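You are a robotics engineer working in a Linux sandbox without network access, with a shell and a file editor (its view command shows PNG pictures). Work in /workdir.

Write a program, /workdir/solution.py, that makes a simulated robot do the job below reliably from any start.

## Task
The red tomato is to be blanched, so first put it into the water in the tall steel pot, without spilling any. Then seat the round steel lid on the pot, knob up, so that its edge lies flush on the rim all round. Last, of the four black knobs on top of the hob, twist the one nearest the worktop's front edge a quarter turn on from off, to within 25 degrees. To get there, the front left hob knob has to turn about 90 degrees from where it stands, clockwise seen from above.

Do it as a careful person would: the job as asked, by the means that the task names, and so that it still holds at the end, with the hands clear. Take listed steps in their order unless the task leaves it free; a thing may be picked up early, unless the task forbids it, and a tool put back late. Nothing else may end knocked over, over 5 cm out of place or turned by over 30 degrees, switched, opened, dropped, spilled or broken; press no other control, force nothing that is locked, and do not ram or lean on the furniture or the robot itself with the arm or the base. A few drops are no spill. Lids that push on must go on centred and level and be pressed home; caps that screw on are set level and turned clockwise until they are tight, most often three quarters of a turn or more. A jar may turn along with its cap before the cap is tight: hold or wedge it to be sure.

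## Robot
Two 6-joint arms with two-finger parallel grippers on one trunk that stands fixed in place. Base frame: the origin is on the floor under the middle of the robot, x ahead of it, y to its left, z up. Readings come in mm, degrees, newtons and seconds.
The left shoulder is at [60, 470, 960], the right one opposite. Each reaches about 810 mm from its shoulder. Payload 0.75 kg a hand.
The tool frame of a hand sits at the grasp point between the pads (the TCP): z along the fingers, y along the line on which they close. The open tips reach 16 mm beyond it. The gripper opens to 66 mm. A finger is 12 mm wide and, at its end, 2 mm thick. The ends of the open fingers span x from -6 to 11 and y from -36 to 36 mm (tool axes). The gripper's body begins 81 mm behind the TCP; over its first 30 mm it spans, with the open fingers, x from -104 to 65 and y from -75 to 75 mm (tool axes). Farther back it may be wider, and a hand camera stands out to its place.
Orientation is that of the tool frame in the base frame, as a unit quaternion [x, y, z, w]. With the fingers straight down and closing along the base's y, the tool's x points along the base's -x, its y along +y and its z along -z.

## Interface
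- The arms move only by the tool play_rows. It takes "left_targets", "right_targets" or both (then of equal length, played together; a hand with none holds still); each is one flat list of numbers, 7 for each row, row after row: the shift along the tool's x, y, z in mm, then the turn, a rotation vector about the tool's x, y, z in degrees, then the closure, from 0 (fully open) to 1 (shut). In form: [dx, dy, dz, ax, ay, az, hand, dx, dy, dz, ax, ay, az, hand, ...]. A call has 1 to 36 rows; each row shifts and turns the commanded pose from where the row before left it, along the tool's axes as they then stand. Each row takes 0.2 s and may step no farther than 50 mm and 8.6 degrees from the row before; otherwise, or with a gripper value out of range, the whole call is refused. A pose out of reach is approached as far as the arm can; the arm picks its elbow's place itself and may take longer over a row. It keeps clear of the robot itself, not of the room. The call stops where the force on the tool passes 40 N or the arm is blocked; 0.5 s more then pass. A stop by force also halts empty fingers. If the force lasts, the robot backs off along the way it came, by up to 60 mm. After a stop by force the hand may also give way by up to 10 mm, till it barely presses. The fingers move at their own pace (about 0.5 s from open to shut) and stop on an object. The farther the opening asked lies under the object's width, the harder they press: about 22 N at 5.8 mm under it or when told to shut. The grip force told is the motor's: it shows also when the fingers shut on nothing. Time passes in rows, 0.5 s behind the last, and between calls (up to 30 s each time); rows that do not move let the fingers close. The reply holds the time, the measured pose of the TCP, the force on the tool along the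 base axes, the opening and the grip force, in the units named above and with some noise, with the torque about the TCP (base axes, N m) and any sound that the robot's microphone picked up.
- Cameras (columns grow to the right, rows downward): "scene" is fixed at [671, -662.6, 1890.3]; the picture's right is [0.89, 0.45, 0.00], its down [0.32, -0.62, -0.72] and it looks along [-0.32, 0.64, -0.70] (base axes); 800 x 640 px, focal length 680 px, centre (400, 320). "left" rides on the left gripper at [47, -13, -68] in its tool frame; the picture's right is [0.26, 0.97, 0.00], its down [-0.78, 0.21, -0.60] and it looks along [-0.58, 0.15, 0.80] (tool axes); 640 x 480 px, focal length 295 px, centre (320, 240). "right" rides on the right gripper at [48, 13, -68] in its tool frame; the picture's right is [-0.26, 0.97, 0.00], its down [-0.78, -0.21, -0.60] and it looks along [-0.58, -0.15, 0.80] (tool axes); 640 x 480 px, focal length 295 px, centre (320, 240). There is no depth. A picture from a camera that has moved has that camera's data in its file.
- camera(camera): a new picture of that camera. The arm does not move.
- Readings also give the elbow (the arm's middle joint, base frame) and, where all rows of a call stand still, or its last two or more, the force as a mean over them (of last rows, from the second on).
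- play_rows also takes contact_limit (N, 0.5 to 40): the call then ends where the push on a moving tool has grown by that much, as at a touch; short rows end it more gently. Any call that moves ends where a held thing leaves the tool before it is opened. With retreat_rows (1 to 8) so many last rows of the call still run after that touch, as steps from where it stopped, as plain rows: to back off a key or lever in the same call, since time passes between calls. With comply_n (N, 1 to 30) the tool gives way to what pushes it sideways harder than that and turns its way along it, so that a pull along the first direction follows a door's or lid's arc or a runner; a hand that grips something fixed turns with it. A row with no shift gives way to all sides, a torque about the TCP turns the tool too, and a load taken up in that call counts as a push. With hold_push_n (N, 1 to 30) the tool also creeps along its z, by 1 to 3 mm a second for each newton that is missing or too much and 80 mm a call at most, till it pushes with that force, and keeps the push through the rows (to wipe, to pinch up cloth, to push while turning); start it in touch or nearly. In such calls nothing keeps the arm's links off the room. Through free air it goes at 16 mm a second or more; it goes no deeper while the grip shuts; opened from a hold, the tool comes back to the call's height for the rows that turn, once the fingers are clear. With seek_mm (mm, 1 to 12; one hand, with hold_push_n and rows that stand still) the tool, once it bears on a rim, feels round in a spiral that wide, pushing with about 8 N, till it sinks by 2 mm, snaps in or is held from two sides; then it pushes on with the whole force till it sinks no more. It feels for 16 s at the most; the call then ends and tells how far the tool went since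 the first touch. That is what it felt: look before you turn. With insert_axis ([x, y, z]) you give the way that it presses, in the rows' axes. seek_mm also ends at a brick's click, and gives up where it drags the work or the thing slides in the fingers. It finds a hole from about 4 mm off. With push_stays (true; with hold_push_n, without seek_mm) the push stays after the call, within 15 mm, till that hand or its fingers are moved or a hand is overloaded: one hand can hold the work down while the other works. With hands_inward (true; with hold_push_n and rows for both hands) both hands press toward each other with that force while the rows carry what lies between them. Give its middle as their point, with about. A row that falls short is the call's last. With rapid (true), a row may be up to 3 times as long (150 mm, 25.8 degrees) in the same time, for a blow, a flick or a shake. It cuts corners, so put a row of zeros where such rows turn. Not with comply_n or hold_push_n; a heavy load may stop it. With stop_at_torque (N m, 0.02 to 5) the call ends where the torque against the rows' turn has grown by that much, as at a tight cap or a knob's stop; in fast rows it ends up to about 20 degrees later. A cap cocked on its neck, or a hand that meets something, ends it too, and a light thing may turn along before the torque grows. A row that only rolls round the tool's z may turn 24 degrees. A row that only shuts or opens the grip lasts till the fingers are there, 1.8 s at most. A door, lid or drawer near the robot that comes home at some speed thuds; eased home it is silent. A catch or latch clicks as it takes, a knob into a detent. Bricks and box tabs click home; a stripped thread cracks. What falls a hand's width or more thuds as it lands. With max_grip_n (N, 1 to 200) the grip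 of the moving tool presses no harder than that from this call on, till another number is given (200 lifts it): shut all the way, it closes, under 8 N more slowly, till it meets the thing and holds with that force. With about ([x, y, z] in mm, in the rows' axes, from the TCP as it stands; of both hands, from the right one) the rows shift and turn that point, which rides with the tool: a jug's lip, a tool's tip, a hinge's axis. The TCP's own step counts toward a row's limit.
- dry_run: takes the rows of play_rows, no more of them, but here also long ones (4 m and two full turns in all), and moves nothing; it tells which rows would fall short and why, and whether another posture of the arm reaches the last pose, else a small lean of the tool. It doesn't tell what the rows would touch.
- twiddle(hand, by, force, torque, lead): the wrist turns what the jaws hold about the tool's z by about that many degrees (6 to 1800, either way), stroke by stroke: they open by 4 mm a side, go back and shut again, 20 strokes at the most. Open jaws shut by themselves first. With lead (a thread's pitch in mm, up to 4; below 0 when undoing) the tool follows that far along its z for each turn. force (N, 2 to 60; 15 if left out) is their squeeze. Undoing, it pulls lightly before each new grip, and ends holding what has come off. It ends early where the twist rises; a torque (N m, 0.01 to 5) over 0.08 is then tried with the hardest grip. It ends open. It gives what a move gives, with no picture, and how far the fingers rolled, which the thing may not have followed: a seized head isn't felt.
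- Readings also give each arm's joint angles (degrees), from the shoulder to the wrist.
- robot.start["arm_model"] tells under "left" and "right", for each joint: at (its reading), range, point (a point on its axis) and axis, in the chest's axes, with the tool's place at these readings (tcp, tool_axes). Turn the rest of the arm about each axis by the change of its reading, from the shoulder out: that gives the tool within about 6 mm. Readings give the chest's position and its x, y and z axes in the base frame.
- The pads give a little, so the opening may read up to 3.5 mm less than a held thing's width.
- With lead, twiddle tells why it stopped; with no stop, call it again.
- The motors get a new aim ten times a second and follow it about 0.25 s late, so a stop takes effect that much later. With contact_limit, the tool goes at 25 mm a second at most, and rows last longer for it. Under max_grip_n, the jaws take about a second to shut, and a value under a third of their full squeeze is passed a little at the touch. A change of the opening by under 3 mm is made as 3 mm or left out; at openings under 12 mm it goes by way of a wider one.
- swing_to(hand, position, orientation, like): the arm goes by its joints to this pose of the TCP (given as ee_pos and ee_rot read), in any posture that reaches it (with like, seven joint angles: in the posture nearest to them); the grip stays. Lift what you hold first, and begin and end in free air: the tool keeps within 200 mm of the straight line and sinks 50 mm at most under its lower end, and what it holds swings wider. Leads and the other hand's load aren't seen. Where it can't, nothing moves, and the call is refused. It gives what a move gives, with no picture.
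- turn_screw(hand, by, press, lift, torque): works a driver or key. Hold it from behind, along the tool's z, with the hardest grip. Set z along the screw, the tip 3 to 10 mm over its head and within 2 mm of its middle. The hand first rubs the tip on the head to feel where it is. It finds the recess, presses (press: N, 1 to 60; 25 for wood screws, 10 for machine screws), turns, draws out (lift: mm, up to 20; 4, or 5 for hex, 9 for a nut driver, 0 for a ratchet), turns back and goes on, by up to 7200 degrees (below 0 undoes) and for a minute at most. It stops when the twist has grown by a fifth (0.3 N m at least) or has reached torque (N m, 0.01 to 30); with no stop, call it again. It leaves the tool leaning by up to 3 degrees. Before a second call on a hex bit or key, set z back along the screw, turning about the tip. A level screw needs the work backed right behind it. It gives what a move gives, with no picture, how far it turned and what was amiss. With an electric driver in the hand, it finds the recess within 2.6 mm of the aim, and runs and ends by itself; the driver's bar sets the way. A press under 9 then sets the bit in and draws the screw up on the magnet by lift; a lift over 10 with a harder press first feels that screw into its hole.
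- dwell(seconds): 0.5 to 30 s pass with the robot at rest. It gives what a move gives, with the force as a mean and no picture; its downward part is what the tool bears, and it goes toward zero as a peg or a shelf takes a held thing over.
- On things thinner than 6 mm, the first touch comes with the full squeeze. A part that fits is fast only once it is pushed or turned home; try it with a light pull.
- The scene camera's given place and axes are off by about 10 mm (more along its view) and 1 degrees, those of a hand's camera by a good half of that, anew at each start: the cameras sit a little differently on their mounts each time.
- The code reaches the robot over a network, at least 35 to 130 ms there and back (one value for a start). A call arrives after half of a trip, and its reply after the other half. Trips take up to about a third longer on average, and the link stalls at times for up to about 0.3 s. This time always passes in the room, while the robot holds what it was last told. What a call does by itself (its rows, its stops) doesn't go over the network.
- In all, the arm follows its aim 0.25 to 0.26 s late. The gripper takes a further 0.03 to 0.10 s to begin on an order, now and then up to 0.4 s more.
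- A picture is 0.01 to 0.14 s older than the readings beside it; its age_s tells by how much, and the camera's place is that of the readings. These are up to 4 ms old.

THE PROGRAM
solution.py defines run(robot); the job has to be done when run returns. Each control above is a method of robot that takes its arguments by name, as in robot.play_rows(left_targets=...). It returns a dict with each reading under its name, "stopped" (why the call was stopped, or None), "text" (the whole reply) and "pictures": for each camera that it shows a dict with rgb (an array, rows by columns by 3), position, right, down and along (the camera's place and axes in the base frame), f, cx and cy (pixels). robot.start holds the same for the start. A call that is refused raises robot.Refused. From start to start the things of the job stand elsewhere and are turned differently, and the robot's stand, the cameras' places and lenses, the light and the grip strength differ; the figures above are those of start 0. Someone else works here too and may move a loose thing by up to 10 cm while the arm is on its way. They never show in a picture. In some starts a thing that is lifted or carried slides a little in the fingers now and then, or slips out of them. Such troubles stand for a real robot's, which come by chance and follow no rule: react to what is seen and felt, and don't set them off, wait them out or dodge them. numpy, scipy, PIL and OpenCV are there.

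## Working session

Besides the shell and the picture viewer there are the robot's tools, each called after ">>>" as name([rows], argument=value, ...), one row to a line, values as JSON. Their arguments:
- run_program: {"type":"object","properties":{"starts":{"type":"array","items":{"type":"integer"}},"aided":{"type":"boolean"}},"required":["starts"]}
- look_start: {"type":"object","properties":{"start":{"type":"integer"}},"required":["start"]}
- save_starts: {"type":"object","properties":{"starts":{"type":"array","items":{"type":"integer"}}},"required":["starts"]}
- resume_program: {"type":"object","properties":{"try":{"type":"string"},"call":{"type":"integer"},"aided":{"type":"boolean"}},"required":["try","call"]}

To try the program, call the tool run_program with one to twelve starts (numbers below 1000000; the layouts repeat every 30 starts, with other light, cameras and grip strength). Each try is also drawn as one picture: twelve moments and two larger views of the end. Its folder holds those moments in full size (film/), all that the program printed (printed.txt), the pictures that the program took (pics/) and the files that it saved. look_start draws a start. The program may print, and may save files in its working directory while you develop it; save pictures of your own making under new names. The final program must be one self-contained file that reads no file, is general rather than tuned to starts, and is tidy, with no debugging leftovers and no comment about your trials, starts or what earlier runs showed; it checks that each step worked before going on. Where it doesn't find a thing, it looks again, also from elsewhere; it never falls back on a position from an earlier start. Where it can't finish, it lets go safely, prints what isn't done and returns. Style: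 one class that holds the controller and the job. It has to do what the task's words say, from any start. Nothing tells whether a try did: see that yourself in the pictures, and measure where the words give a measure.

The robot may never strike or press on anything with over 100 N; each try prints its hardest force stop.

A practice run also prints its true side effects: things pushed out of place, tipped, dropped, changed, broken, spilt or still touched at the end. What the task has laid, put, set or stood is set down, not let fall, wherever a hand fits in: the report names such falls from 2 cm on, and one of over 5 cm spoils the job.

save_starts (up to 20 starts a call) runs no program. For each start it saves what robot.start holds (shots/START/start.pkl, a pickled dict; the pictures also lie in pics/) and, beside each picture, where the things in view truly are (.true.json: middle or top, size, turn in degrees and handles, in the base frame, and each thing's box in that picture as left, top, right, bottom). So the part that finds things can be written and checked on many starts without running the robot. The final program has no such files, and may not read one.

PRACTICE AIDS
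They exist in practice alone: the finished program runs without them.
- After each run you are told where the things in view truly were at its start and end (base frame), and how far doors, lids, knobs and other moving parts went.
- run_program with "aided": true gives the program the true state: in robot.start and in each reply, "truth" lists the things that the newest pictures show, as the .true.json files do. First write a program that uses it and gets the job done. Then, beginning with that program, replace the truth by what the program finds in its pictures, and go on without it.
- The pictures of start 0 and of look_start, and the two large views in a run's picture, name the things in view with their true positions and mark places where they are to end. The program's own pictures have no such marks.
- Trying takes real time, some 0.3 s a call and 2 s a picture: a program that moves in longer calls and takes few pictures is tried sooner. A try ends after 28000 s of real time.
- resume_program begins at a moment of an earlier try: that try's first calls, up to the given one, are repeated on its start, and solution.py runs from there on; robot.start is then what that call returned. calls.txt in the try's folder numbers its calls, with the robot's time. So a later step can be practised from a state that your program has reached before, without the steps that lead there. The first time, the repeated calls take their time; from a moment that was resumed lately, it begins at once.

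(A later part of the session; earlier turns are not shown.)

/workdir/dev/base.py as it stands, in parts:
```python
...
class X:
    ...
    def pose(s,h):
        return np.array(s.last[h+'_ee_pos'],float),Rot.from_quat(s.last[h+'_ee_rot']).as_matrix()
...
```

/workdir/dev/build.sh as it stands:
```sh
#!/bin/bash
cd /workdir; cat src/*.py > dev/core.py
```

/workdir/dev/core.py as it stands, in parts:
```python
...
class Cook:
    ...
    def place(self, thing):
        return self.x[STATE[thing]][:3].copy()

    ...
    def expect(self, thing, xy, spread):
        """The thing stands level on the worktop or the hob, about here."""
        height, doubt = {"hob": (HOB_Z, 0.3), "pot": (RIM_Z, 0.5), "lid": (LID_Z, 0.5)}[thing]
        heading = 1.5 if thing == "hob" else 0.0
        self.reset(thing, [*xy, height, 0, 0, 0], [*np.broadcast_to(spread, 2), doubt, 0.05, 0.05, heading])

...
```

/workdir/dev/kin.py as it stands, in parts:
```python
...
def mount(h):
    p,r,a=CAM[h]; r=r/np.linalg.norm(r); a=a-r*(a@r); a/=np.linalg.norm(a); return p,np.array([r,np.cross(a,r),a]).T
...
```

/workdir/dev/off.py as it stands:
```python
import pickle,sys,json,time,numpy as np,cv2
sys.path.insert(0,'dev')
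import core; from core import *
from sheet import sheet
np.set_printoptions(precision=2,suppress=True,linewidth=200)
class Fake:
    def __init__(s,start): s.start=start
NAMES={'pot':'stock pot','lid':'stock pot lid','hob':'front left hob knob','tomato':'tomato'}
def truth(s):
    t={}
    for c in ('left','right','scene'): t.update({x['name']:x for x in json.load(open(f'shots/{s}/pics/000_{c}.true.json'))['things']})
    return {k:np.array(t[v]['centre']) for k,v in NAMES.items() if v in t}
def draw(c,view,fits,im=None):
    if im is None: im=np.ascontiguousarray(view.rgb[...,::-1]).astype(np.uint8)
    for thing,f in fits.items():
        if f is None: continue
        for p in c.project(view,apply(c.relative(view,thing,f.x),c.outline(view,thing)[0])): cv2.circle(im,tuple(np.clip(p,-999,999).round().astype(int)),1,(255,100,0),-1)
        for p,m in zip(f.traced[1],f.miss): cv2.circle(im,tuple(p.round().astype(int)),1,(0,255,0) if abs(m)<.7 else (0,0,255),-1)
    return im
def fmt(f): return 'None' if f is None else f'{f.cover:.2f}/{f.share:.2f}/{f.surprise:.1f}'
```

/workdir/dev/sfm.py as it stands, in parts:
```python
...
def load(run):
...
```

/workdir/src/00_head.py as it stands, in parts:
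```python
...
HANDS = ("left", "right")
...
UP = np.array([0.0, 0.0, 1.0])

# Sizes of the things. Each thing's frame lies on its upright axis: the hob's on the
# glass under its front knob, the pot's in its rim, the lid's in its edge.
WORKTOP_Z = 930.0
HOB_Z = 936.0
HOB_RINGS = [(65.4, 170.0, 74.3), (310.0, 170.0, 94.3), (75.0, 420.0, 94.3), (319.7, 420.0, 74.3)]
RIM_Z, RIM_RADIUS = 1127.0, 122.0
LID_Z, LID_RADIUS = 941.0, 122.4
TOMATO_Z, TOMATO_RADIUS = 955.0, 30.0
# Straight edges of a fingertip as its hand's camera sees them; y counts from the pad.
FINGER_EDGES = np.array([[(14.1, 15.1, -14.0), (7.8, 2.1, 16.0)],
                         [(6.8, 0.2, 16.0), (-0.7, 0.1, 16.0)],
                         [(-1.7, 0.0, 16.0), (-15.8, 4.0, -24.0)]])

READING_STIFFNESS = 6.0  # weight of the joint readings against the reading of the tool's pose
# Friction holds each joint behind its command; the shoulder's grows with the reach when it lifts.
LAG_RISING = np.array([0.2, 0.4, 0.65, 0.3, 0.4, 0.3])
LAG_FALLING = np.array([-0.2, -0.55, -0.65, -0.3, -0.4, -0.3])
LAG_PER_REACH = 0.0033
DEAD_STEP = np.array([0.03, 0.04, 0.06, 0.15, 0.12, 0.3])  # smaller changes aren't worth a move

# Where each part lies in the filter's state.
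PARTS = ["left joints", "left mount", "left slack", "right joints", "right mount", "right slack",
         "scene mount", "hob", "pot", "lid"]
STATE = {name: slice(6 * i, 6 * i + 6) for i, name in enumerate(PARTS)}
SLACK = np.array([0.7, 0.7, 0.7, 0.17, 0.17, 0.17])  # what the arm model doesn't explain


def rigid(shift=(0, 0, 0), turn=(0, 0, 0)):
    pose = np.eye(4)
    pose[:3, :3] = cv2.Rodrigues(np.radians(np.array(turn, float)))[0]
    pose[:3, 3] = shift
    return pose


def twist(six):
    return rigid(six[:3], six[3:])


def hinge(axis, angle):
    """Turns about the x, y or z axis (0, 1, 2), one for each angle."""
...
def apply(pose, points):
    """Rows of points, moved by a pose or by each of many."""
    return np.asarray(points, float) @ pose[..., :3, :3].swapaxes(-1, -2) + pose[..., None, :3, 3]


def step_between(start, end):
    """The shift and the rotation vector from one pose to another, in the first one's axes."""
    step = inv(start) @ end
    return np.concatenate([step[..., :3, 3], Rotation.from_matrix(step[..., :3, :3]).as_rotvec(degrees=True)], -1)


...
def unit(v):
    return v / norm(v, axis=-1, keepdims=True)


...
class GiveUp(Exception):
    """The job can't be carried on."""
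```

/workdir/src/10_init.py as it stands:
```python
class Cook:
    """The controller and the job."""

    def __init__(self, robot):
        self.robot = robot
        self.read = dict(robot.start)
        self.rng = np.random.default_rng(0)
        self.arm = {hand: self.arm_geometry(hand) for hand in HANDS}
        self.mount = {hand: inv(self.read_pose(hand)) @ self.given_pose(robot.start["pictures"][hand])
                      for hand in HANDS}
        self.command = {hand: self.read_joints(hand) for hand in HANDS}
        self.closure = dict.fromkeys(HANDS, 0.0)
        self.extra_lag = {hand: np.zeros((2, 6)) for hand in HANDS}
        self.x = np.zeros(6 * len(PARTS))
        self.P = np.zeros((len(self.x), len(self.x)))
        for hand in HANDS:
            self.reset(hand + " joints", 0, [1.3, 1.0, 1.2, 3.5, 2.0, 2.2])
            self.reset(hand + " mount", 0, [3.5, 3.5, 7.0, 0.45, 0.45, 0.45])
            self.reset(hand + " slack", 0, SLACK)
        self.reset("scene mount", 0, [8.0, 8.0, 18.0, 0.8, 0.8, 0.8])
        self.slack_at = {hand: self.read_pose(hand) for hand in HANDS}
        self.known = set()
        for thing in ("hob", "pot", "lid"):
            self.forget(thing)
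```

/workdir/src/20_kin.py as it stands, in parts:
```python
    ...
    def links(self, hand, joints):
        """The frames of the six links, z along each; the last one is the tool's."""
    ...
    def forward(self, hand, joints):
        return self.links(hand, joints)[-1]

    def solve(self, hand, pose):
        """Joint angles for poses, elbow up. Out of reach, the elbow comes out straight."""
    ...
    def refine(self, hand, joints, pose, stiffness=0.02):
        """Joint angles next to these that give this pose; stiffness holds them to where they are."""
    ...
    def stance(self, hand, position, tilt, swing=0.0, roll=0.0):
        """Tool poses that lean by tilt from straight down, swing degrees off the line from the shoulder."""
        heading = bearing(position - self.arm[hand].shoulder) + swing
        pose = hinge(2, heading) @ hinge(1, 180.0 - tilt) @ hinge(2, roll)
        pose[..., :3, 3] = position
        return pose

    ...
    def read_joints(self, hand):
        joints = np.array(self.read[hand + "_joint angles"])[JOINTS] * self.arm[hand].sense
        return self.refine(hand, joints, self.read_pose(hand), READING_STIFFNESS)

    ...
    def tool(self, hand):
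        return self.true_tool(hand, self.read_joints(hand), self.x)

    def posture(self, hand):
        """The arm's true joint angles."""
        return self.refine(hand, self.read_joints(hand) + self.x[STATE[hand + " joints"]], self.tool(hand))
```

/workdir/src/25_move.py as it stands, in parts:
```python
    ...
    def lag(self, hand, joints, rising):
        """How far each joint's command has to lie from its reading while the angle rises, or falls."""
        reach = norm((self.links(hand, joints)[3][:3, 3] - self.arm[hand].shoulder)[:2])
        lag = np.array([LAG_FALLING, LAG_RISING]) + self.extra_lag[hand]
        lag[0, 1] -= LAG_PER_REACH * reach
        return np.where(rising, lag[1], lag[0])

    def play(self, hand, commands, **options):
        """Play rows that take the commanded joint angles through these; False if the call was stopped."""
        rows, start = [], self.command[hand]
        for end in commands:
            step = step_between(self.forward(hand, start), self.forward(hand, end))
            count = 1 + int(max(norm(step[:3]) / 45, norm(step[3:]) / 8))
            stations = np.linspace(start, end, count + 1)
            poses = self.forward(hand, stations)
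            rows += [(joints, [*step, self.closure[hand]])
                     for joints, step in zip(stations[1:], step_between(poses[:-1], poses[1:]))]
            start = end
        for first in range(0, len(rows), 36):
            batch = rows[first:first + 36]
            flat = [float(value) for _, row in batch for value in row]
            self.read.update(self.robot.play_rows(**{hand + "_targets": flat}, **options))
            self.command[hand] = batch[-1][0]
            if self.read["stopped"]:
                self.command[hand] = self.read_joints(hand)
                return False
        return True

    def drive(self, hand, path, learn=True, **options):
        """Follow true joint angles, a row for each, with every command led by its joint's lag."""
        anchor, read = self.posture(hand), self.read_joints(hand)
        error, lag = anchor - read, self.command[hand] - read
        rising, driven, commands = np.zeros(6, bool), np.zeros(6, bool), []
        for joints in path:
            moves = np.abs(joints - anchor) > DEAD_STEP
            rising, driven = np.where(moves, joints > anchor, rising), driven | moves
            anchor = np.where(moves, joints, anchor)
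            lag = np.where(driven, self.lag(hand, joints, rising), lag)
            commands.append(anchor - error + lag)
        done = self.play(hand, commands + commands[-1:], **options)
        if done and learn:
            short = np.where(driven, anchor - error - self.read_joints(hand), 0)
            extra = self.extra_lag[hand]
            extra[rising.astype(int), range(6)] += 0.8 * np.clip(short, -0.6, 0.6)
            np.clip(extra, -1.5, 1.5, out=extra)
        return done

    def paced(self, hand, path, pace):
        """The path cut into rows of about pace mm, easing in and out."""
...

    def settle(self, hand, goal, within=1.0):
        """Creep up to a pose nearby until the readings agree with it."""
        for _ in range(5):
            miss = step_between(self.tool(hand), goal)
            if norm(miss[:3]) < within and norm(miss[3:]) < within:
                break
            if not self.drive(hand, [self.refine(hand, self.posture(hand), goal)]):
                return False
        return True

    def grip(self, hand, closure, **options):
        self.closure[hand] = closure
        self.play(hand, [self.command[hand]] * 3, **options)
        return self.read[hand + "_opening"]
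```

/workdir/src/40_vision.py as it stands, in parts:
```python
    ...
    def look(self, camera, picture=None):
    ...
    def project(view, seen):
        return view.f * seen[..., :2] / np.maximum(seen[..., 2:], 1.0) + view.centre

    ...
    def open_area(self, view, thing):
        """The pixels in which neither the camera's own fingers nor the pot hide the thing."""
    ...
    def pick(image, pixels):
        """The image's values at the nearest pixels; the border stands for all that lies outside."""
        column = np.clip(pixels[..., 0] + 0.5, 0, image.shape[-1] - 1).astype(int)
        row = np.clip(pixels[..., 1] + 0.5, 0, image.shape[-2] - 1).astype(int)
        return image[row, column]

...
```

View /workdir/dev/a.png

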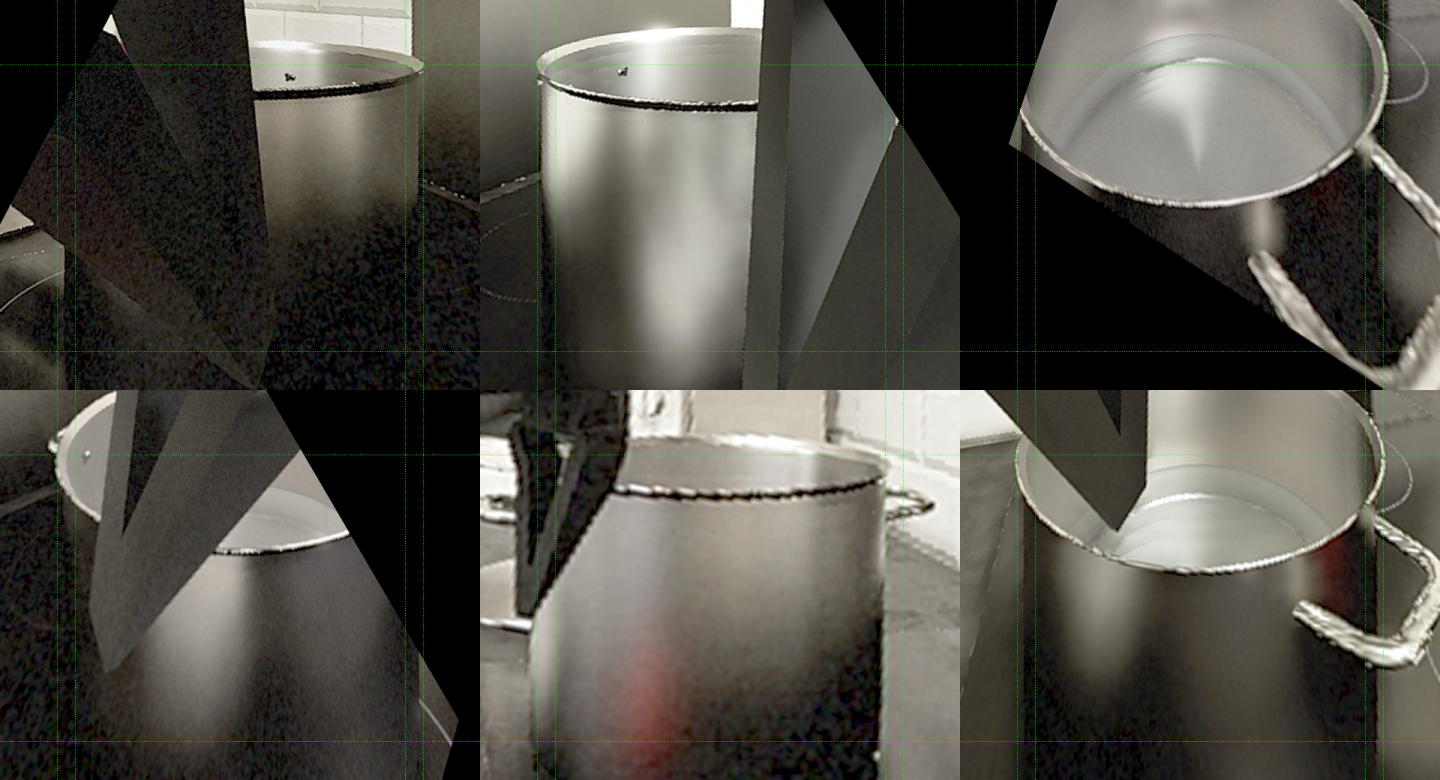

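```bash
cd /workdir; python - <<'E'
s=open('src/00_head.py').read()
a=s.index('# Sizes of the things');b=s.index('# Where each part lies')
s=s[:a]+'''# Sizes of the things. Each thing's frame lies on its upright axis: the hob's on the
# glass under its front knob, the pot's in its rim, the lid's in its edge.
HOB_Z = 936.0
HOB_RINGS = [(65.4, 170.0, 74.3), (310.0, 170.0, 94.3), (75.0, 420.0, 94.3), (319.7, 420.0, 74.3)]
HOB_MARKS = np.array([(-3.3, 43.8, 0), (66.6, 44.0, 0), (72.5, 0, 21), (134.5, 0, 21), (196.5, 0, 21)])
POINTER_RADIUS, POINTER_HEIGHT = 10.5, 21.0  # the white mark on a knob, along the row when it is off
RIM_Z, RIM_RADIUS = 1127.0, 122.0
LID_Z, LID_RADIUS = 941.0, 122.4
LID_KNOB = np.array([0.0, 0.0, 43.0])
TOMATO_Z, TOMATO_RADIUS = 956.0, 30.0
LOW_THINGS_Z = 990.0  # all that stands about, but for the pot, is lower than this
# Faces of the back wall and of the microwave in the hob's frame, as (x, y, offset) of their outward normals.
BACK_WALL = (-1.0, 0.0, -470.0)
MICROWAVE = np.array([(-0.735, -0.678, -760.0), (0.6, -0.8, -635.0)])

# Straight edges of a fingertip as its hand's camera sees them; y counts from the pad.
FINGER_EDGES = np.array([[(14.1, 15.1, -14.0), (7.8, 2.1, 16.0)],
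                         [(6.8, 0.2, 16.0), (-0.7, 0.1, 16.0)],
                         [(-1.7, 0.0, 16.0), (-15.8, 4.0, -24.0)]])
# Balls (x, y, z, radius) that cover forearm, wrist and hand, by link; each has a twin at -y.
BALLS = {2: [(0, 12, z, 28) for z in (0, 40, 80, 120, 160, 190)],
         3: [(0, 15, z, 25) for z in (-80, -55, -30, 0)],
         4: [(0, 15, 25, 26), (0, 15, 50, 26), (-38, 4, 52, 26)],
         5: [(2, 35, 10, 8), (1, 41, -10, 15), (0, 46, -35, 24), (0, 50, -62, 25), (14, 64, -90, 15),
             (-14, 64, -90, 15), (18, 30, -92, 20), (-18, 30, -92, 20), (54, 6, -92, 17), (47, 13, -72, 14),
             (-60, 4, -92, 19), (-95, 12, -113, 23), (-72, 12, -122, 22), (0, 6, -118, 33)]}
BALLS = {link: np.vstack([balls, np.multiply(balls, (1, -1, 1, 1))]) for link, balls in BALLS.items()}
# The joints' working range: short of their stops, and of a straight elbow.
LOWEST, HIGHEST = np.array([-120, -85, 28, -120, -60, -160]), np.array([120, 64, 160, 120, 120, 160])

# Friction and sag hold each joint off its command, the shoulder the more the farther the wrist is out.
LAG = np.array([(-0.08, 0.35, -0.6, -0.12, -0.35, -0.12), (0.08, 0.7, -0.25, 0.12, 0.0, 0.12)])  # falling, rising
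SHOULDER_LAG_PER_MM = np.array([-0.0062, -0.0023])
DEAD_STEP = np.array([0.03, 0.08, 0.08, 0.1, 0.1, 0.2])  # smaller changes aren't worth a move
READING_STIFFNESS = 6.0  # weight of the joint readings against the reading of the tool's pose

'''+s[b:]
open('src/00_head.py','w').write(s)

s=open('src/25_move.py').read()
s=s.replace('''        lag = np.array([LAG_FALLING, LAG_RISING]) + self.extra_lag[hand]
        lag[0, 1] -= LAG_PER_REACH * reach
''','''        lag = LAG + self.extra_lag[hand]
        lag[:, 1] += SHOULDER_LAG_PER_MM * reach
''')
s=s.replace("0.8 * np.clip(short, -0.6, 0.6)","0.5 * np.clip(short, -0.8, 0.8)")
s=s.replace('''            self.read.update(self.robot.play_rows(**{hand + "_targets": flat}, **options))
            self.command[hand] = batch[-1][0]
            if self.read["stopped"]:
''','''            began = self.read["clock"]
            self.read.update(self.robot.play_rows(**{hand + "_targets": flat}, **options))
            self.command[hand] = batch[-1][0]
            if self.read["stopped"] or self.read["clock"] - began < 0.2 * len(batch):
''')
a=s.index('    def settle');b=s.index('    def grip')
s=s[:a]+'''    def settle(self, hand, goal, within=(2.0, 2.0, 2.0)):
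        """Edge up to a pose nearby until the readings agree with it along each of its axes."""
        for _ in range(7):
            if np.all(np.abs(step_between(goal, self.tool(hand))[:3]) < within):
                break
            if not self.drive(hand, [self.refine(hand, self.posture(hand), goal)]):
                return False
        return True

    def swing(self, hand, pose):
        """Go to a pose in free air by the robot's own means, which also fixes what the command is."""
        joints = self.solve(hand, pose)
        self.read.update(self.robot.swing_to(
            hand=hand, position=pose[:3, 3].tolist(), orientation=Rotation.from_matrix(pose[:3, :3]).as_quat().tolist(),
            like=np.insert(joints * self.arm[hand].sense, 2, 0).tolist()))
        self.command[hand] = self.read_joints(hand) if self.read["stopped"] else joints

'''+s[b:]
open('src/25_move.py','w').write(s)

s=open('src/10_init.py').read()
s=s.replace('''        self.known = set()
''','''        self.known = set()
        self.tomato = None
        self.load = {hand: np.zeros((0, 4)) for hand in HANDS}  # balls round what a hand holds
        self.pot_top = RIM_Z
''')
open('src/10_init.py','w').write(s)
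E
cat > src/27_plan.py <<'E'
    # -------------------------------------------------------------- planning

    def search(self, cost, low, high, count=500, rounds=7):
        """The cheapest parameters within these bounds, by the cross-entropy method."""
        low, high = np.array(low, float), np.array(high, float)
        trials = self.rng.uniform(low, high, (4 * count, len(low)))
        for _ in range(rounds):
            best = trials[np.argsort(cost(trials))[:count // 12]]
            spread = 1.3 * np.cov(best.T).reshape(len(low), -1) + np.diag(1e-5 * (high - low) ** 2)
            trials = np.vstack([best, np.clip(self.rng.multivariate_normal(best.mean(0), spread, count), low, high)])
        return best[0]

    def balls(self, hand, joints):
        """Centres and radii of the balls that cover the arm and what it holds."""
        frames, parts = self.links(hand, joints), [*BALLS.items(), (5, self.load[hand])]
        return (np.concatenate([apply(frames[link], balls[:, :3]) for link, balls in parts], -2),
                np.concatenate([balls[:, 3] for _, balls in parts]))

    def room(self, hand, joints, floor=LOW_THINGS_Z, hollow=False):
        """The arm's least distance from pot, walls, other hand and floor; below zero also out of the joints' range."""
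        centres, radii = self.balls(hand, joints)
        height, gaps = centres[..., 2], []
        if "pot" in self.known:
            out = norm(centres[..., :2] - self.place("pot")[:2], axis=-1)
            wall = np.maximum(out - RIM_RADIUS, RIM_RADIUS - 9 - out) if hollow else out - RIM_RADIUS
            for across, over in ((wall, height - self.pot_top),
                                 (np.abs(out - RIM_RADIUS - 21) - 21, np.abs(height - RIM_Z + 30) - 8)):
                gaps.append(np.hypot(np.maximum(across, 0), np.maximum(over, 0))
                            + np.minimum(np.maximum(across, over), 0))
        else:
            floor = RIM_Z
        if "hob" in self.known:
            flat = centres[..., :2] - self.place("hob")[:2]
            gaps += [flat @ BACK_WALL[:2] - BACK_WALL[2], np.max(flat @ MICROWAVE[:, :2].T - MICROWAVE[:, 2], -1)]
        other = HANDS[hand == "left"]
        gaps.append(norm(centres - apply(self.tool(other), [(0, 0, -100)]), axis=-1) - 130)
        room = np.min(np.min([*gaps, height - floor, 1580 - height], 0) - radii, -1)
        beyond = np.max(np.maximum(LOWEST - joints, joints - HIGHEST), -1)
        return np.where(beyond > 0, np.minimum(room, 0) - 10 - beyond, room)

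    def usable(self, hand, poses, **options):
        """The room at each pose, less what the arm falls short of it."""
        joints = self.solve(hand, poses)
        short = norm(self.forward(hand, joints)[..., :3, 3] - poses[..., :3, 3], axis=-1)
        return self.room(hand, joints, **options) - short

    def route(self, hand, goal, level=False):
        """A curve in joint space that gives the pot a wide berth; if level, the tool's tilt is kept on it."""
        start, share = self.posture(hand), np.linspace(0, 1, 25)[:, None]
        bulges = np.hstack([3 * share * (1 - share) ** 2, 3 * share ** 2 * (1 - share)])
        ways = np.eye(6)[[0, 1, 2, 4]]
        if level:
            ways[:, 4] = 0, -1, -1, 0

        def curve(bends):
            return start + share * (goal - start) + bulges @ bends.reshape(*bends.shape[:-1], 2, 4) @ ways

        def cost(bends):
            lack = np.maximum(wanted - self.room(hand, curve(bends)), 0)
            return np.sum(bends ** 2, -1) / 100 + np.max(lack, -1) + np.mean(lack, -1)

        ends = self.room(hand, np.array([start, goal]))
        wanted = np.minimum(35, np.minimum(ends[0] + 200 * share, ends[1] + 200 * (1 - share)))[:, 0] - 2
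        bends = np.zeros(8)
        if cost(bends) > 0:
            bends = self.search(cost, [-45] * 8, [45] * 8, count=150, rounds=9)
        if np.any(self.room(hand, curve(bends)) < np.minimum(wanted - 8, 8)):
            raise GiveUp("found no free way for the %s arm" % hand)
        return curve(bends)

    def travel(self, hand, goal, pace=32.0, level=False):
        """Go to a posture round whatever is in the way."""
        return self.drive(hand, self.paced(hand, self.route(hand, goal, level), pace))

    def viewpoint(self, hand, points, distance, steepness=(35, 90), unlike=()):
        """A posture in which the hand's camera has a clear view of the points, away from earlier ones."""
        view, start = self.look(hand, self.robot.start["pictures"][hand]), self.posture(hand)
        view.opening = self.read[hand + "_opening"]
        free = cv2.erode(self.open_area(view, "pot").astype(np.uint8), np.ones((25, 25), np.uint8)) > 0
        middle = np.mean(points, 0)

        def cost(joints):
            camera = self.forward(hand, joints) @ self.mount[hand]
            eye, seen = camera[:, :3, 3], apply(inv(camera), points)
            shown = self.pick(free, self.project(view, seen)) & (seen[..., 2] > 20)
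            shown &= ~self.behind_pot(eye[:, None], points)
            slope = np.degrees(np.arcsin(unit(eye - middle)[:, 2]))
            total = (8 * (1 - shown.mean(1)) + np.abs(norm(eye - middle, axis=1) - distance) / 100
                     + np.abs(slope - np.clip(slope, *steepness)) / 10 + norm(joints - start, axis=1) / 150
                     + np.maximum(45 - self.room(hand, joints), 0) / 4)
            for earlier in unlike:
                total += 4 * np.exp(-norm(eye - earlier, axis=1) / 70)
            return total

        return self.search(cost, (-85, -60, 35, -70, 20, -80), (85, 50, 135, 70, 115, 80))

    def behind_pot(self, eye, points):
        """Whether the pot stands between the eye and each point outside it."""
        if "pot" not in self.known:
            return np.zeros(np.broadcast(eye, points).shape[:-1], bool)
        ray, start = eye - points, (points - self.place("pot"))[..., :2]
        end = np.clip((RIM_Z - points[..., 2]) / np.maximum(ray[..., 2], 1e-6), 0, 1)
        nearest = np.clip(-np.sum(start * ray[..., :2], -1) / (np.sum(ray[..., :2] ** 2, -1) + 1e-6), 0, end)
        return (norm(start + nearest[..., None] * ray[..., :2], axis=-1) < RIM_RADIUS) & (end > 0.02)

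    def tomato_stance(self, hand):
        """Tilt and swing for taking the tomato: as upright as the reach and the pot allow."""
        def cost(trials):
            poses = self.stance(hand, self.tomato, *trials.T)[:, None] @ [rigid((0, 0, -back)) for back in (0, 45, 100)]
            room = self.usable(hand, poses, floor=HOB_Z - 35).min(1)
            return np.abs(trials[:, 0] - 15) / 10 + np.abs(trials[:, 1]) / 25 + np.maximum(30 - room, 0) ** 2 / 60, room

        best = self.search(lambda trials: cost(trials)[0], (0, -100), (58, 100), count=200)
        if cost(best[None])[1][0] < 3:
            raise GiveUp("the tomato lies where the hand can't get at it")
        return best

    def dip(self, hand, top=None):
        """Postures above and deep in the pot, with as much room on the way between as can be had."""
        pot = self.place("pot") * [1, 1, 0]

        def ends(trials):
            deep = self.solve(hand, self.stance(hand, pot + trials[..., :3], *trials[..., 3:6].T))
            above = pot + trials[..., 6:9] if top is None else None
            high = top if above is None else self.solve(hand, self.stance(hand, above, trials[..., 9], 0, trials[..., 5]))
            return np.broadcast_to(high, deep.shape), deep

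        def cost(trials):
            high, deep = ends(trials)
            room = self.room(hand, np.linspace(high, deep, 9), floor=HOB_Z - 30, hollow=True).min(0)
            height = self.forward(hand, deep)[:, 2, 3]
            return (np.maximum(height - RELEASE_Z, 0) / 6 - np.minimum(room, 22) / 5 + np.maximum(9 - room, 0)
                    + np.abs(trials[:, 4:6]).sum(1) / 100), room

        low = [-70, -70, RELEASE_Z, 0, -50, -95, -70, -70, RIM_Z + 50, 0][:6 if top is not None else 10]
        high = [70, 70, 1040, 55, 50, 95, 70, 70, RIM_Z + 60, 70][:len(low)]
        best = self.search(lambda trials: cost(trials)[0], low, high, count=400, rounds=14)
        return (*ends(best), cost(best[None])[1][0])

    def lid_tilt(self, hand):
        """The tool's tilt for the lid: the least that leaves reach to spare above the pot."""
        tilts = np.arange(25.0, 72.0)
        above = self.stance(hand, self.place("pot") + LID_KNOB + 35 * UP, tilts)
        at_lid = self.stance(hand, self.place("lid") + LID_KNOB, tilts)
        fits = (self.usable(hand, above, floor=HOB_Z) > 0) & (self.usable(hand, at_lid, floor=HOB_Z) > 0)
        if not fits.any():
            raise GiveUp("the lid and the pot aren't both within reach")
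        return tilts[fits][min(4, fits.sum() // 3)]

    def knob_stance(self, turn):
        """The hand, and its poses through the turn of the knob, as upright as the reach allows."""
        plans = []
        for hand in HANDS:
            def poses(trials, hand=hand):
                first = self.stance(hand, self.knob_centre(), *trials.T)
                turned = hinge(2, -np.linspace(0, turn, 7)) @ first[..., None, :, :]
                turned[..., :3, 3] = self.knob_centre()
                return turned

            def cost(trials, hand=hand):
                path = poses(trials, hand)
                lifted = np.concatenate([path, path[:, [0, -1]] @ rigid((0, 0, -45))], 1)
                room = self.usable(hand, lifted, floor=HOB_Z - 35).min(1)
                jaws = path[:, 3, :3, 1]
                return (trials[:, 0] / 5 + np.abs(trials[:, 1:].sum(1)) / 300 + np.maximum(25 - room, 0)
                        + 8 * np.abs(jaws[:, 0]) + 30 * np.abs(jaws[:, 2]) + (hand == "left"))

            best = self.search(cost, (0, -120, -130), (32, 120, 130), count=200)
            plans.append((cost(best[None])[0], hand, best))
        cost, hand, best = min(plans, key=lambda plan: plan[0])
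        if cost > 35:
            raise GiveUp("the knob is out of reach")
        return hand, best

    def knob_centre(self):
        return self.place("hob") + KNOB_GRIP_HEIGHT * UP

E
python - <<'E'
s=open('/workdir/src/00_head.py').read()
s=s.replace("LOW_THINGS_Z =","RELEASE_Z = 972.0  # the tomato's middle just above the pot's floor\nKNOB_GRIP_HEIGHT = 22.0  # of the tool point over the hob\nLOW_THINGS_Z =")
open('/workdir/src/00_head.py','w').write(s)
E
dev/build.sh; cat > dev/p1.py <<'E'
from off import *
L=pickle.load(open('dev/layouts.pkl','rb'))
def setup(s):
    st=pickle.load(open(f'shots/{s}/start.pkl','rb'));c=Cook(Fake(st));T=L[s]
    for k in('pot','lid','hob'): c.expect(k,T[k][:2],1);c.known.add(k)
    c.tomato=np.r_[T['tomato'][:2],TOMATO_Z];return c
if __name__=='__main__':
  for s in map(int,sys.argv[1:]):
    c=setup(s);t0=time.time();o=f'{s} '
    st=c.tomato_stance('left');o+=f"tom {st.round()} {c.usable('left',c.stance('left',c.tomato,*st),floor=900):.0f} "
    c.load['left']=np.array([(0,0,4,33.)]);t1=time.time()
    hi,de,room=c.dip('left');F=c.forward('left',de);G=c.forward('left',hi)
    o+=f"dip {(F[:3,3]-c.place('pot')*[1,1,0]).round()} tilt {np.degrees(np.arccos(-F[2,2])):.0f} q {de.round()} room {room:.0f} top {np.degrees(np.arccos(-G[2,2])):.0f} t{time.time()-t1:.1f} "
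    c.load['left']=np.zeros((0,4));t=c.lid_tilt('left');o+=f"lid {t} p{c.solve('left',c.stance('left',c.place('lid')+LID_KNOB,t))[4]:.0f} "
    h,b=c.knob_stance(90);o+=f'knob {h} {b.round()} t{time.time()-t0:.1f}';print(o,flush=True)
E
python dev/p1.py $(seq 0 29)
```

```text
0 tom [15. 34.] 38 dip [ 14.  -4. 972.] tilt 20 q [-16.   4. 105.  -0.  51.   0.] room 22 top 37 t0.9 lid 29.0 p41 knob right [ 1. 39. 49.] t1.4
1 tom [15. -0.] 38 dip [  1.   1. 972.] tilt 14 q [-6. 25. 74.  0. 68. -0.] room 22 top 52 t0.7 lid 33.0 p40 knob left [  7.  46. -50.] t1.2
2 tom [42. 41.] 26 dip [ -0.   0. 972.] tilt 13 q [-35.  27.  69.   0.  70.  -0.] room 22 top 48 t0.8 lid 35.0 p33 knob right [ 0.  7. -7.] t1.3
3 tom [15. -0.] 38 dip [ -3.   1. 972.] tilt 12 q [-32.  31.  63.  -0.  75.   0.] room 21 top 56 t0.7 lid 39.0 p29 knob right [ 0.  3. -3.] t1.2
4 tom [16. 12.] 38 dip [  3.  -1. 988.] tilt 26 q [-32.  50.  29.  -0.  75.   2.] room 9 top 66 t0.8 lid 60.0 p-6 knob right [ 0.  8. -6.] t1.3
5 tom [15. -0.] 38 dip [ -1.   0. 972.] tilt 13 q [-33.  28.  68.   2.  72. -12.] room 22 top 60 t0.7 lid 35.0 p35 knob right [ 0.  3. -4.] t1.2
6 tom [ 9. -0.] 38 dip [ 12.  -6. 972.] tilt 20 q [-36.   9.  99.   0.  53.  -0.] room 24 top 34 t0.8 lid 29.0 p40 knob right [ 0.  3. -3.] t1.3
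7 tom [15. -0.] 38 dip [  7.  -4. 972.] tilt 17 q [-33.  18.  85.  -0.  60.  -0.] room 23 top 34 t0.7 lid 29.0 p41 knob right [ 0.  3. -3.] t1.2
8 tom [48. 31.] 27 dip [  5.  -5. 995.] tilt 30 q [-30.  50.  28.  -1.  72.   2.] room 10 top 66 t0.8 lid 62.0 p-8 knob right [14. 26.  5.] t1.4
9 tom [15.  4.] 38 dip [  3.  -2. 972.] tilt 15 q [-35.  19.  82.  -0.  63.  -0.] room 23 top 34 t0.7 lid 29.0 p40 knob right [ 0.  3. -4.] t1.1
10 tom [15. -0.] 38 dip [  2.  -4. 972.] tilt 16 q [-34.  22.  78.   0.  64.  -1.] room 22 top 44 t0.7 lid 31.0 p39 knob right [ 0.  3. -3.] t1.2
11 tom [40. 43.] 26 dip [  5.  -1. 972.] tilt 16 q [-41.  17.  85.  -0.  62.   0.] room 23 top 37 t0.6 lid 29.0 p41 knob right [ 0.  3. -4.] t1.1
12 tom [17. 22.] 38 dip [ -7.   1. 972.] tilt 12 q [-31.  34.  57.   0.  77.   1.] room 18 top 48 t0.7 lid 42.0 p23 knob right [ 0.  7. -7.] t1.2
13 tom [15. 48.] 38 dip [  6.  -5. 972.] tilt 18 q [-38.  15.  89.  -0.  58.  -0.] room 24 top 37 t0.6 lid 29.0 p42 knob right [ 0.  3. -4.] t1.1
14 tom [17. 20.] 38 dip [  3.  -1. 972.] tilt 15 q [-30.  23.  76.  -0.  66.   0.] room 22 top 32 t0.7 lid 32.0 p39 knob right [ 0.  8. -6.] t1.2
15 tom [30. 43.] 27 dip [ -5.   0. 973.] tilt 12 q [-35.  33.  58.   1.  76.   5.] room 19 top 41 t0.6 lid 41.0 p25 knob right [ 0.  8. -6.] t1.1
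16 tom [16. -0.] 38 dip [-11.   6. 972.] tilt 12 q [-26.  42.  44.  -0.  82.   0.] room 11 top 68 t0.7 lid 49.0 p11 knob right [ 0.  7. -7.] t1.1
17 tom [42. 41.] 26 dip [ -0.  -0. 972.] tilt 13 q [-36.  27.  70.   0.  70.  -0.] room 22 top 48 t0.6 lid 35.0 p32 knob right [ 0.  8. -6.] t1.0
18 tom [15. 50.] 38 dip [  4.  -5. 972.] tilt 16 q [-38.  12.  94.  -0.  59.   0.] room 23 top 52 t0.7 lid 29.0 p42 knob right [ 0.  3. -3.] t1.1
19 tom [56. 62.] 28 dip [  5.  -3. 972.] tilt 16 q [-45.  18.  85.   0.  61.  -0.] room 23 top 56 t0.6 lid 29.0 p40 knob right [ 0.  3. -3.] t1.1
20 tom [15. -0.] 38 dip [ -3.   1. 972.] tilt 12 q [-31.  31.  63.   0.  74.  -0.] room 21 top 41 t0.7 lid 39.0 p26 knob right [ 0.  3. -3.] t1.1
21 tom [15. -0.] 38 dip [ 10.  -2. 972.] tilt 19 q [-12.  11.  95.   0.  55.  -0.] room 25 top 47 t0.6 lid 29.0 p40 knob right [ 1. 32. 42.] t1.1
22 tom [15. -0.] 38 dip [  5.  -0. 972.] tilt 16 q [-34.  18.  85.  -0.  62.   0.] room 23 top 39 t0.7 lid 29.0 p41 knob right [ 0.  3. -4.] t1.1
23 tom [28. 55.] 27 dip [  6.  -6. 972.] tilt 18 q [-41.  13.  92.  -0.  58.   0.] room 23 top 39 t0.6 lid 29.0 p40 knob right [ 0.  3. -4.] t1.1
24 tom [34. 47.] 27 dip [  5.  -5. 972.] tilt 16 q [-41.  18.  85.  -0.  61.   0.] room 22 top 39 t0.7 lid 29.0 p42 knob right [ 0.  3. -4.] t1.1
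25 tom [16.  0.] 38 dip [ -2.   3. 981.] tilt 17 q [-26.  43.  42.  -0.  78.   5.] room 13 top 56 t0.6 lid 51.0 p8 knob right [ 0.  6. -8.] t1.0
26 tom [15. 26.] 38 dip [ -3.   1. 972.] tilt 12 q [-38.  33.  60.   0.  75.   8.] room 19 top 45 t0.7 lid 40.0 p25 knob right [ 0.  3. -3.] t1.2
27 tom [33. 49.] 27 dip [  4.  -5. 972.] tilt 17 q [-41.  15.  89.   0.  59.  -0.] room 23 top 43 t0.6 lid 29.0 p41 knob right [ 0.  3. -3.] t1.0
28 tom [42. 19.] 39 dip [  7.  -2. 995.] tilt 30 q [-31.  50.  28.   1.  72.  -2.] room 10 top 69 t0.7 lid 62.0 p-5 knob right [ 3. 25.  2.] t1.1
29 tom [32. 26.] 38 dip [  3.   2. 984.] tilt 25 q [-27.  46.  36.  -0.  73.   3.] room 9 top 64 t0.7 lid 58.0 p-1 knob right [16. 22.  2.] t1.2
```

```bash
cd /workdir && ls -la . src dev runs && wc -l src/*.py
```

```text
.:
total 68
drwxr-xr-x  8 agent agent  4096 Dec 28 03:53 .
drwxr-xr-x 22 root  root   4096 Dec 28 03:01 ..
drwxr-xr-x  2 agent agent  4096 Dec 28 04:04 dev
drwxr-xr-x  2 agent agent  4096 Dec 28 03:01 pics
drwxr-xr-x  8 agent agent  4096 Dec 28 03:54 runs
drwxr-xr-x 42 agent agent  4096 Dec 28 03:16 shots
-rw-r--r--  1 agent agent 30723 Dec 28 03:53 solution.py
drwxr-xr-x  2 agent agent  4096 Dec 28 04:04 src
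drwxr-xr-x  3 agent agent  4096 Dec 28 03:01 start0

dev:
total 121444
drwxr-xr-x 2 agent agent      4096 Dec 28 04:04 .
drwxr-xr-x 8 agent agent      4096 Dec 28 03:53 ..
-rw-r--r-- 1 agent agent   1500593 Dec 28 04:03 a.png
-rw-r--r-- 1 agent agent      3024 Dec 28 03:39 ba.py
-rw-r--r-- 1 agent agent      2515 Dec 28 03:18 base.py
-rwxr-xr-x 1 agent agent        52 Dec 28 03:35 build.sh
-rw-r--r-- 1 agent agent     40935 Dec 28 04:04 core.py
-rw-r--r-- 1 agent agent      1312 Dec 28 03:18 e1.py
-rw-r--r-- 1 agent agent      1300 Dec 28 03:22 e2.py
-rw-r--r-- 1 agent agent      2956 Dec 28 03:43 e3.py
-rw-r--r-- 1 agent agent      1375 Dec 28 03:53 e4.py
-rw-r--r-- 1 agent agent      2765 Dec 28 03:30 fing.py
-rw-r--r-- 1 agent agent      1209 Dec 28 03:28 kin.py
-rw-r--r-- 1 agent agent      7375 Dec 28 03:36 layouts.pkl
-rw-r--r-- 1 agent agent   3010760 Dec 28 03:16 m0.png
-rw-r--r-- 1 agent agent   2936097 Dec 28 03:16 m1.png
-rw-r--r-- 1 agent agent   2890645 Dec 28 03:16 m2.png
-rw-r--r-- 1 agent agent   2957003 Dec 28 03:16 m3.png
-rw-r--r-- 1 agent agent   2999056 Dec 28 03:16 m4.png
-rw-r--r-- 1 agent agent       367 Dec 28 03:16 mont.py
-rw-r--r-- 1 agent agent      1150 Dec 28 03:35 off.py
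-rw-r--r-- 1 agent agent      2908 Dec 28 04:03 ortho.py
-rw-r--r-- 1 agent agent      1058 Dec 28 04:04 p1.py
-rw-r--r-- 1 agent agent      1746 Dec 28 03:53 plot.py
-rw-r--r-- 1 agent agent 107878936 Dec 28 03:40 posed.pkl
-rw-r--r-- 1 agent agent      5235 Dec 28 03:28 sfm.py
-rw-r--r-- 1 agent agent       633 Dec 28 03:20 sheet.py
-rw-r--r-- 1 agent agent       592 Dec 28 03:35 t1.py
-rw-r--r-- 1 agent agent      1689 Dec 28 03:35 t2.py
-rw-r--r-- 1 agent agent       847 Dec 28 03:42 t3.py
-rw-r--r-- 1 agent agent      1014 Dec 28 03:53 t4.py
-rw-r--r-- 1 agent agent       742 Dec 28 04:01 t5.py
-rw-r--r-- 1 agent agent      1132 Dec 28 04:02 t6.py
-rw-r--r-- 1 agent agent      1193 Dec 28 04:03 t7.py
-rw-r--r-- 1 agent agent       688 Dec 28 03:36 tab.py
-rw-r--r-- 1 agent agent       812 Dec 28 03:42 tom.py
-rw-r--r-- 1 agent agent       746 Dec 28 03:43 wrap.py
-rw-r--r-- 1 agent agent      1408 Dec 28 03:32 z.py

runs:
total 32
drwxr-xr-x 8 agent agent 4096 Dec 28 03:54 .
drwxr-xr-x 8 agent agent 4096 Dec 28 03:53 ..
drwxr-xr-x 4 agent agent 4096 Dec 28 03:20 003_start3
drwxr-xr-x 4 agent agent 4096 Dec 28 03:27 004_start20
drwxr-xr-x 4 agent agent 4096 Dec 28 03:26 004_start3
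drwxr-xr-x 4 agent agent 4096 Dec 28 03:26 004_start33
drwxr-xr-x 4 agent agent 4096 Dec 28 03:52 005_start0
drwxr-xr-x 4 agent agent 4096 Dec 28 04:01 006_start0

src:
total 68
drwxr-xr-x 2 agent agent  4096 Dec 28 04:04 .
drwxr-xr-x 8 agent agent  4096 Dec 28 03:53 ..
-rw-r--r-- 1 agent agent  5416 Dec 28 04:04 00_head.py
-rw-r--r-- 1 agent agent  1316 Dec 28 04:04 10_init.py
-rw-r--r-- 1 agent agent  4341 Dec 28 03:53 20_kin.py
-rw-r--r-- 1 agent agent  4850 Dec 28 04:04 25_move.py
-rw-r--r-- 1 agent agent 10075 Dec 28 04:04 27_plan.py
-rw-r--r-- 1 agent agent  4610 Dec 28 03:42 30_filter.py
-rw-r--r-- 1 agent agent 10327 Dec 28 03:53 40_vision.py
  117 src/00_head.py
   28 src/10_init.py
   78 src/20_kin.py
   89 src/25_move.py
  177 src/27_plan.py
   94 src/30_filter.py
  181 src/40_vision.py
  764 total
```

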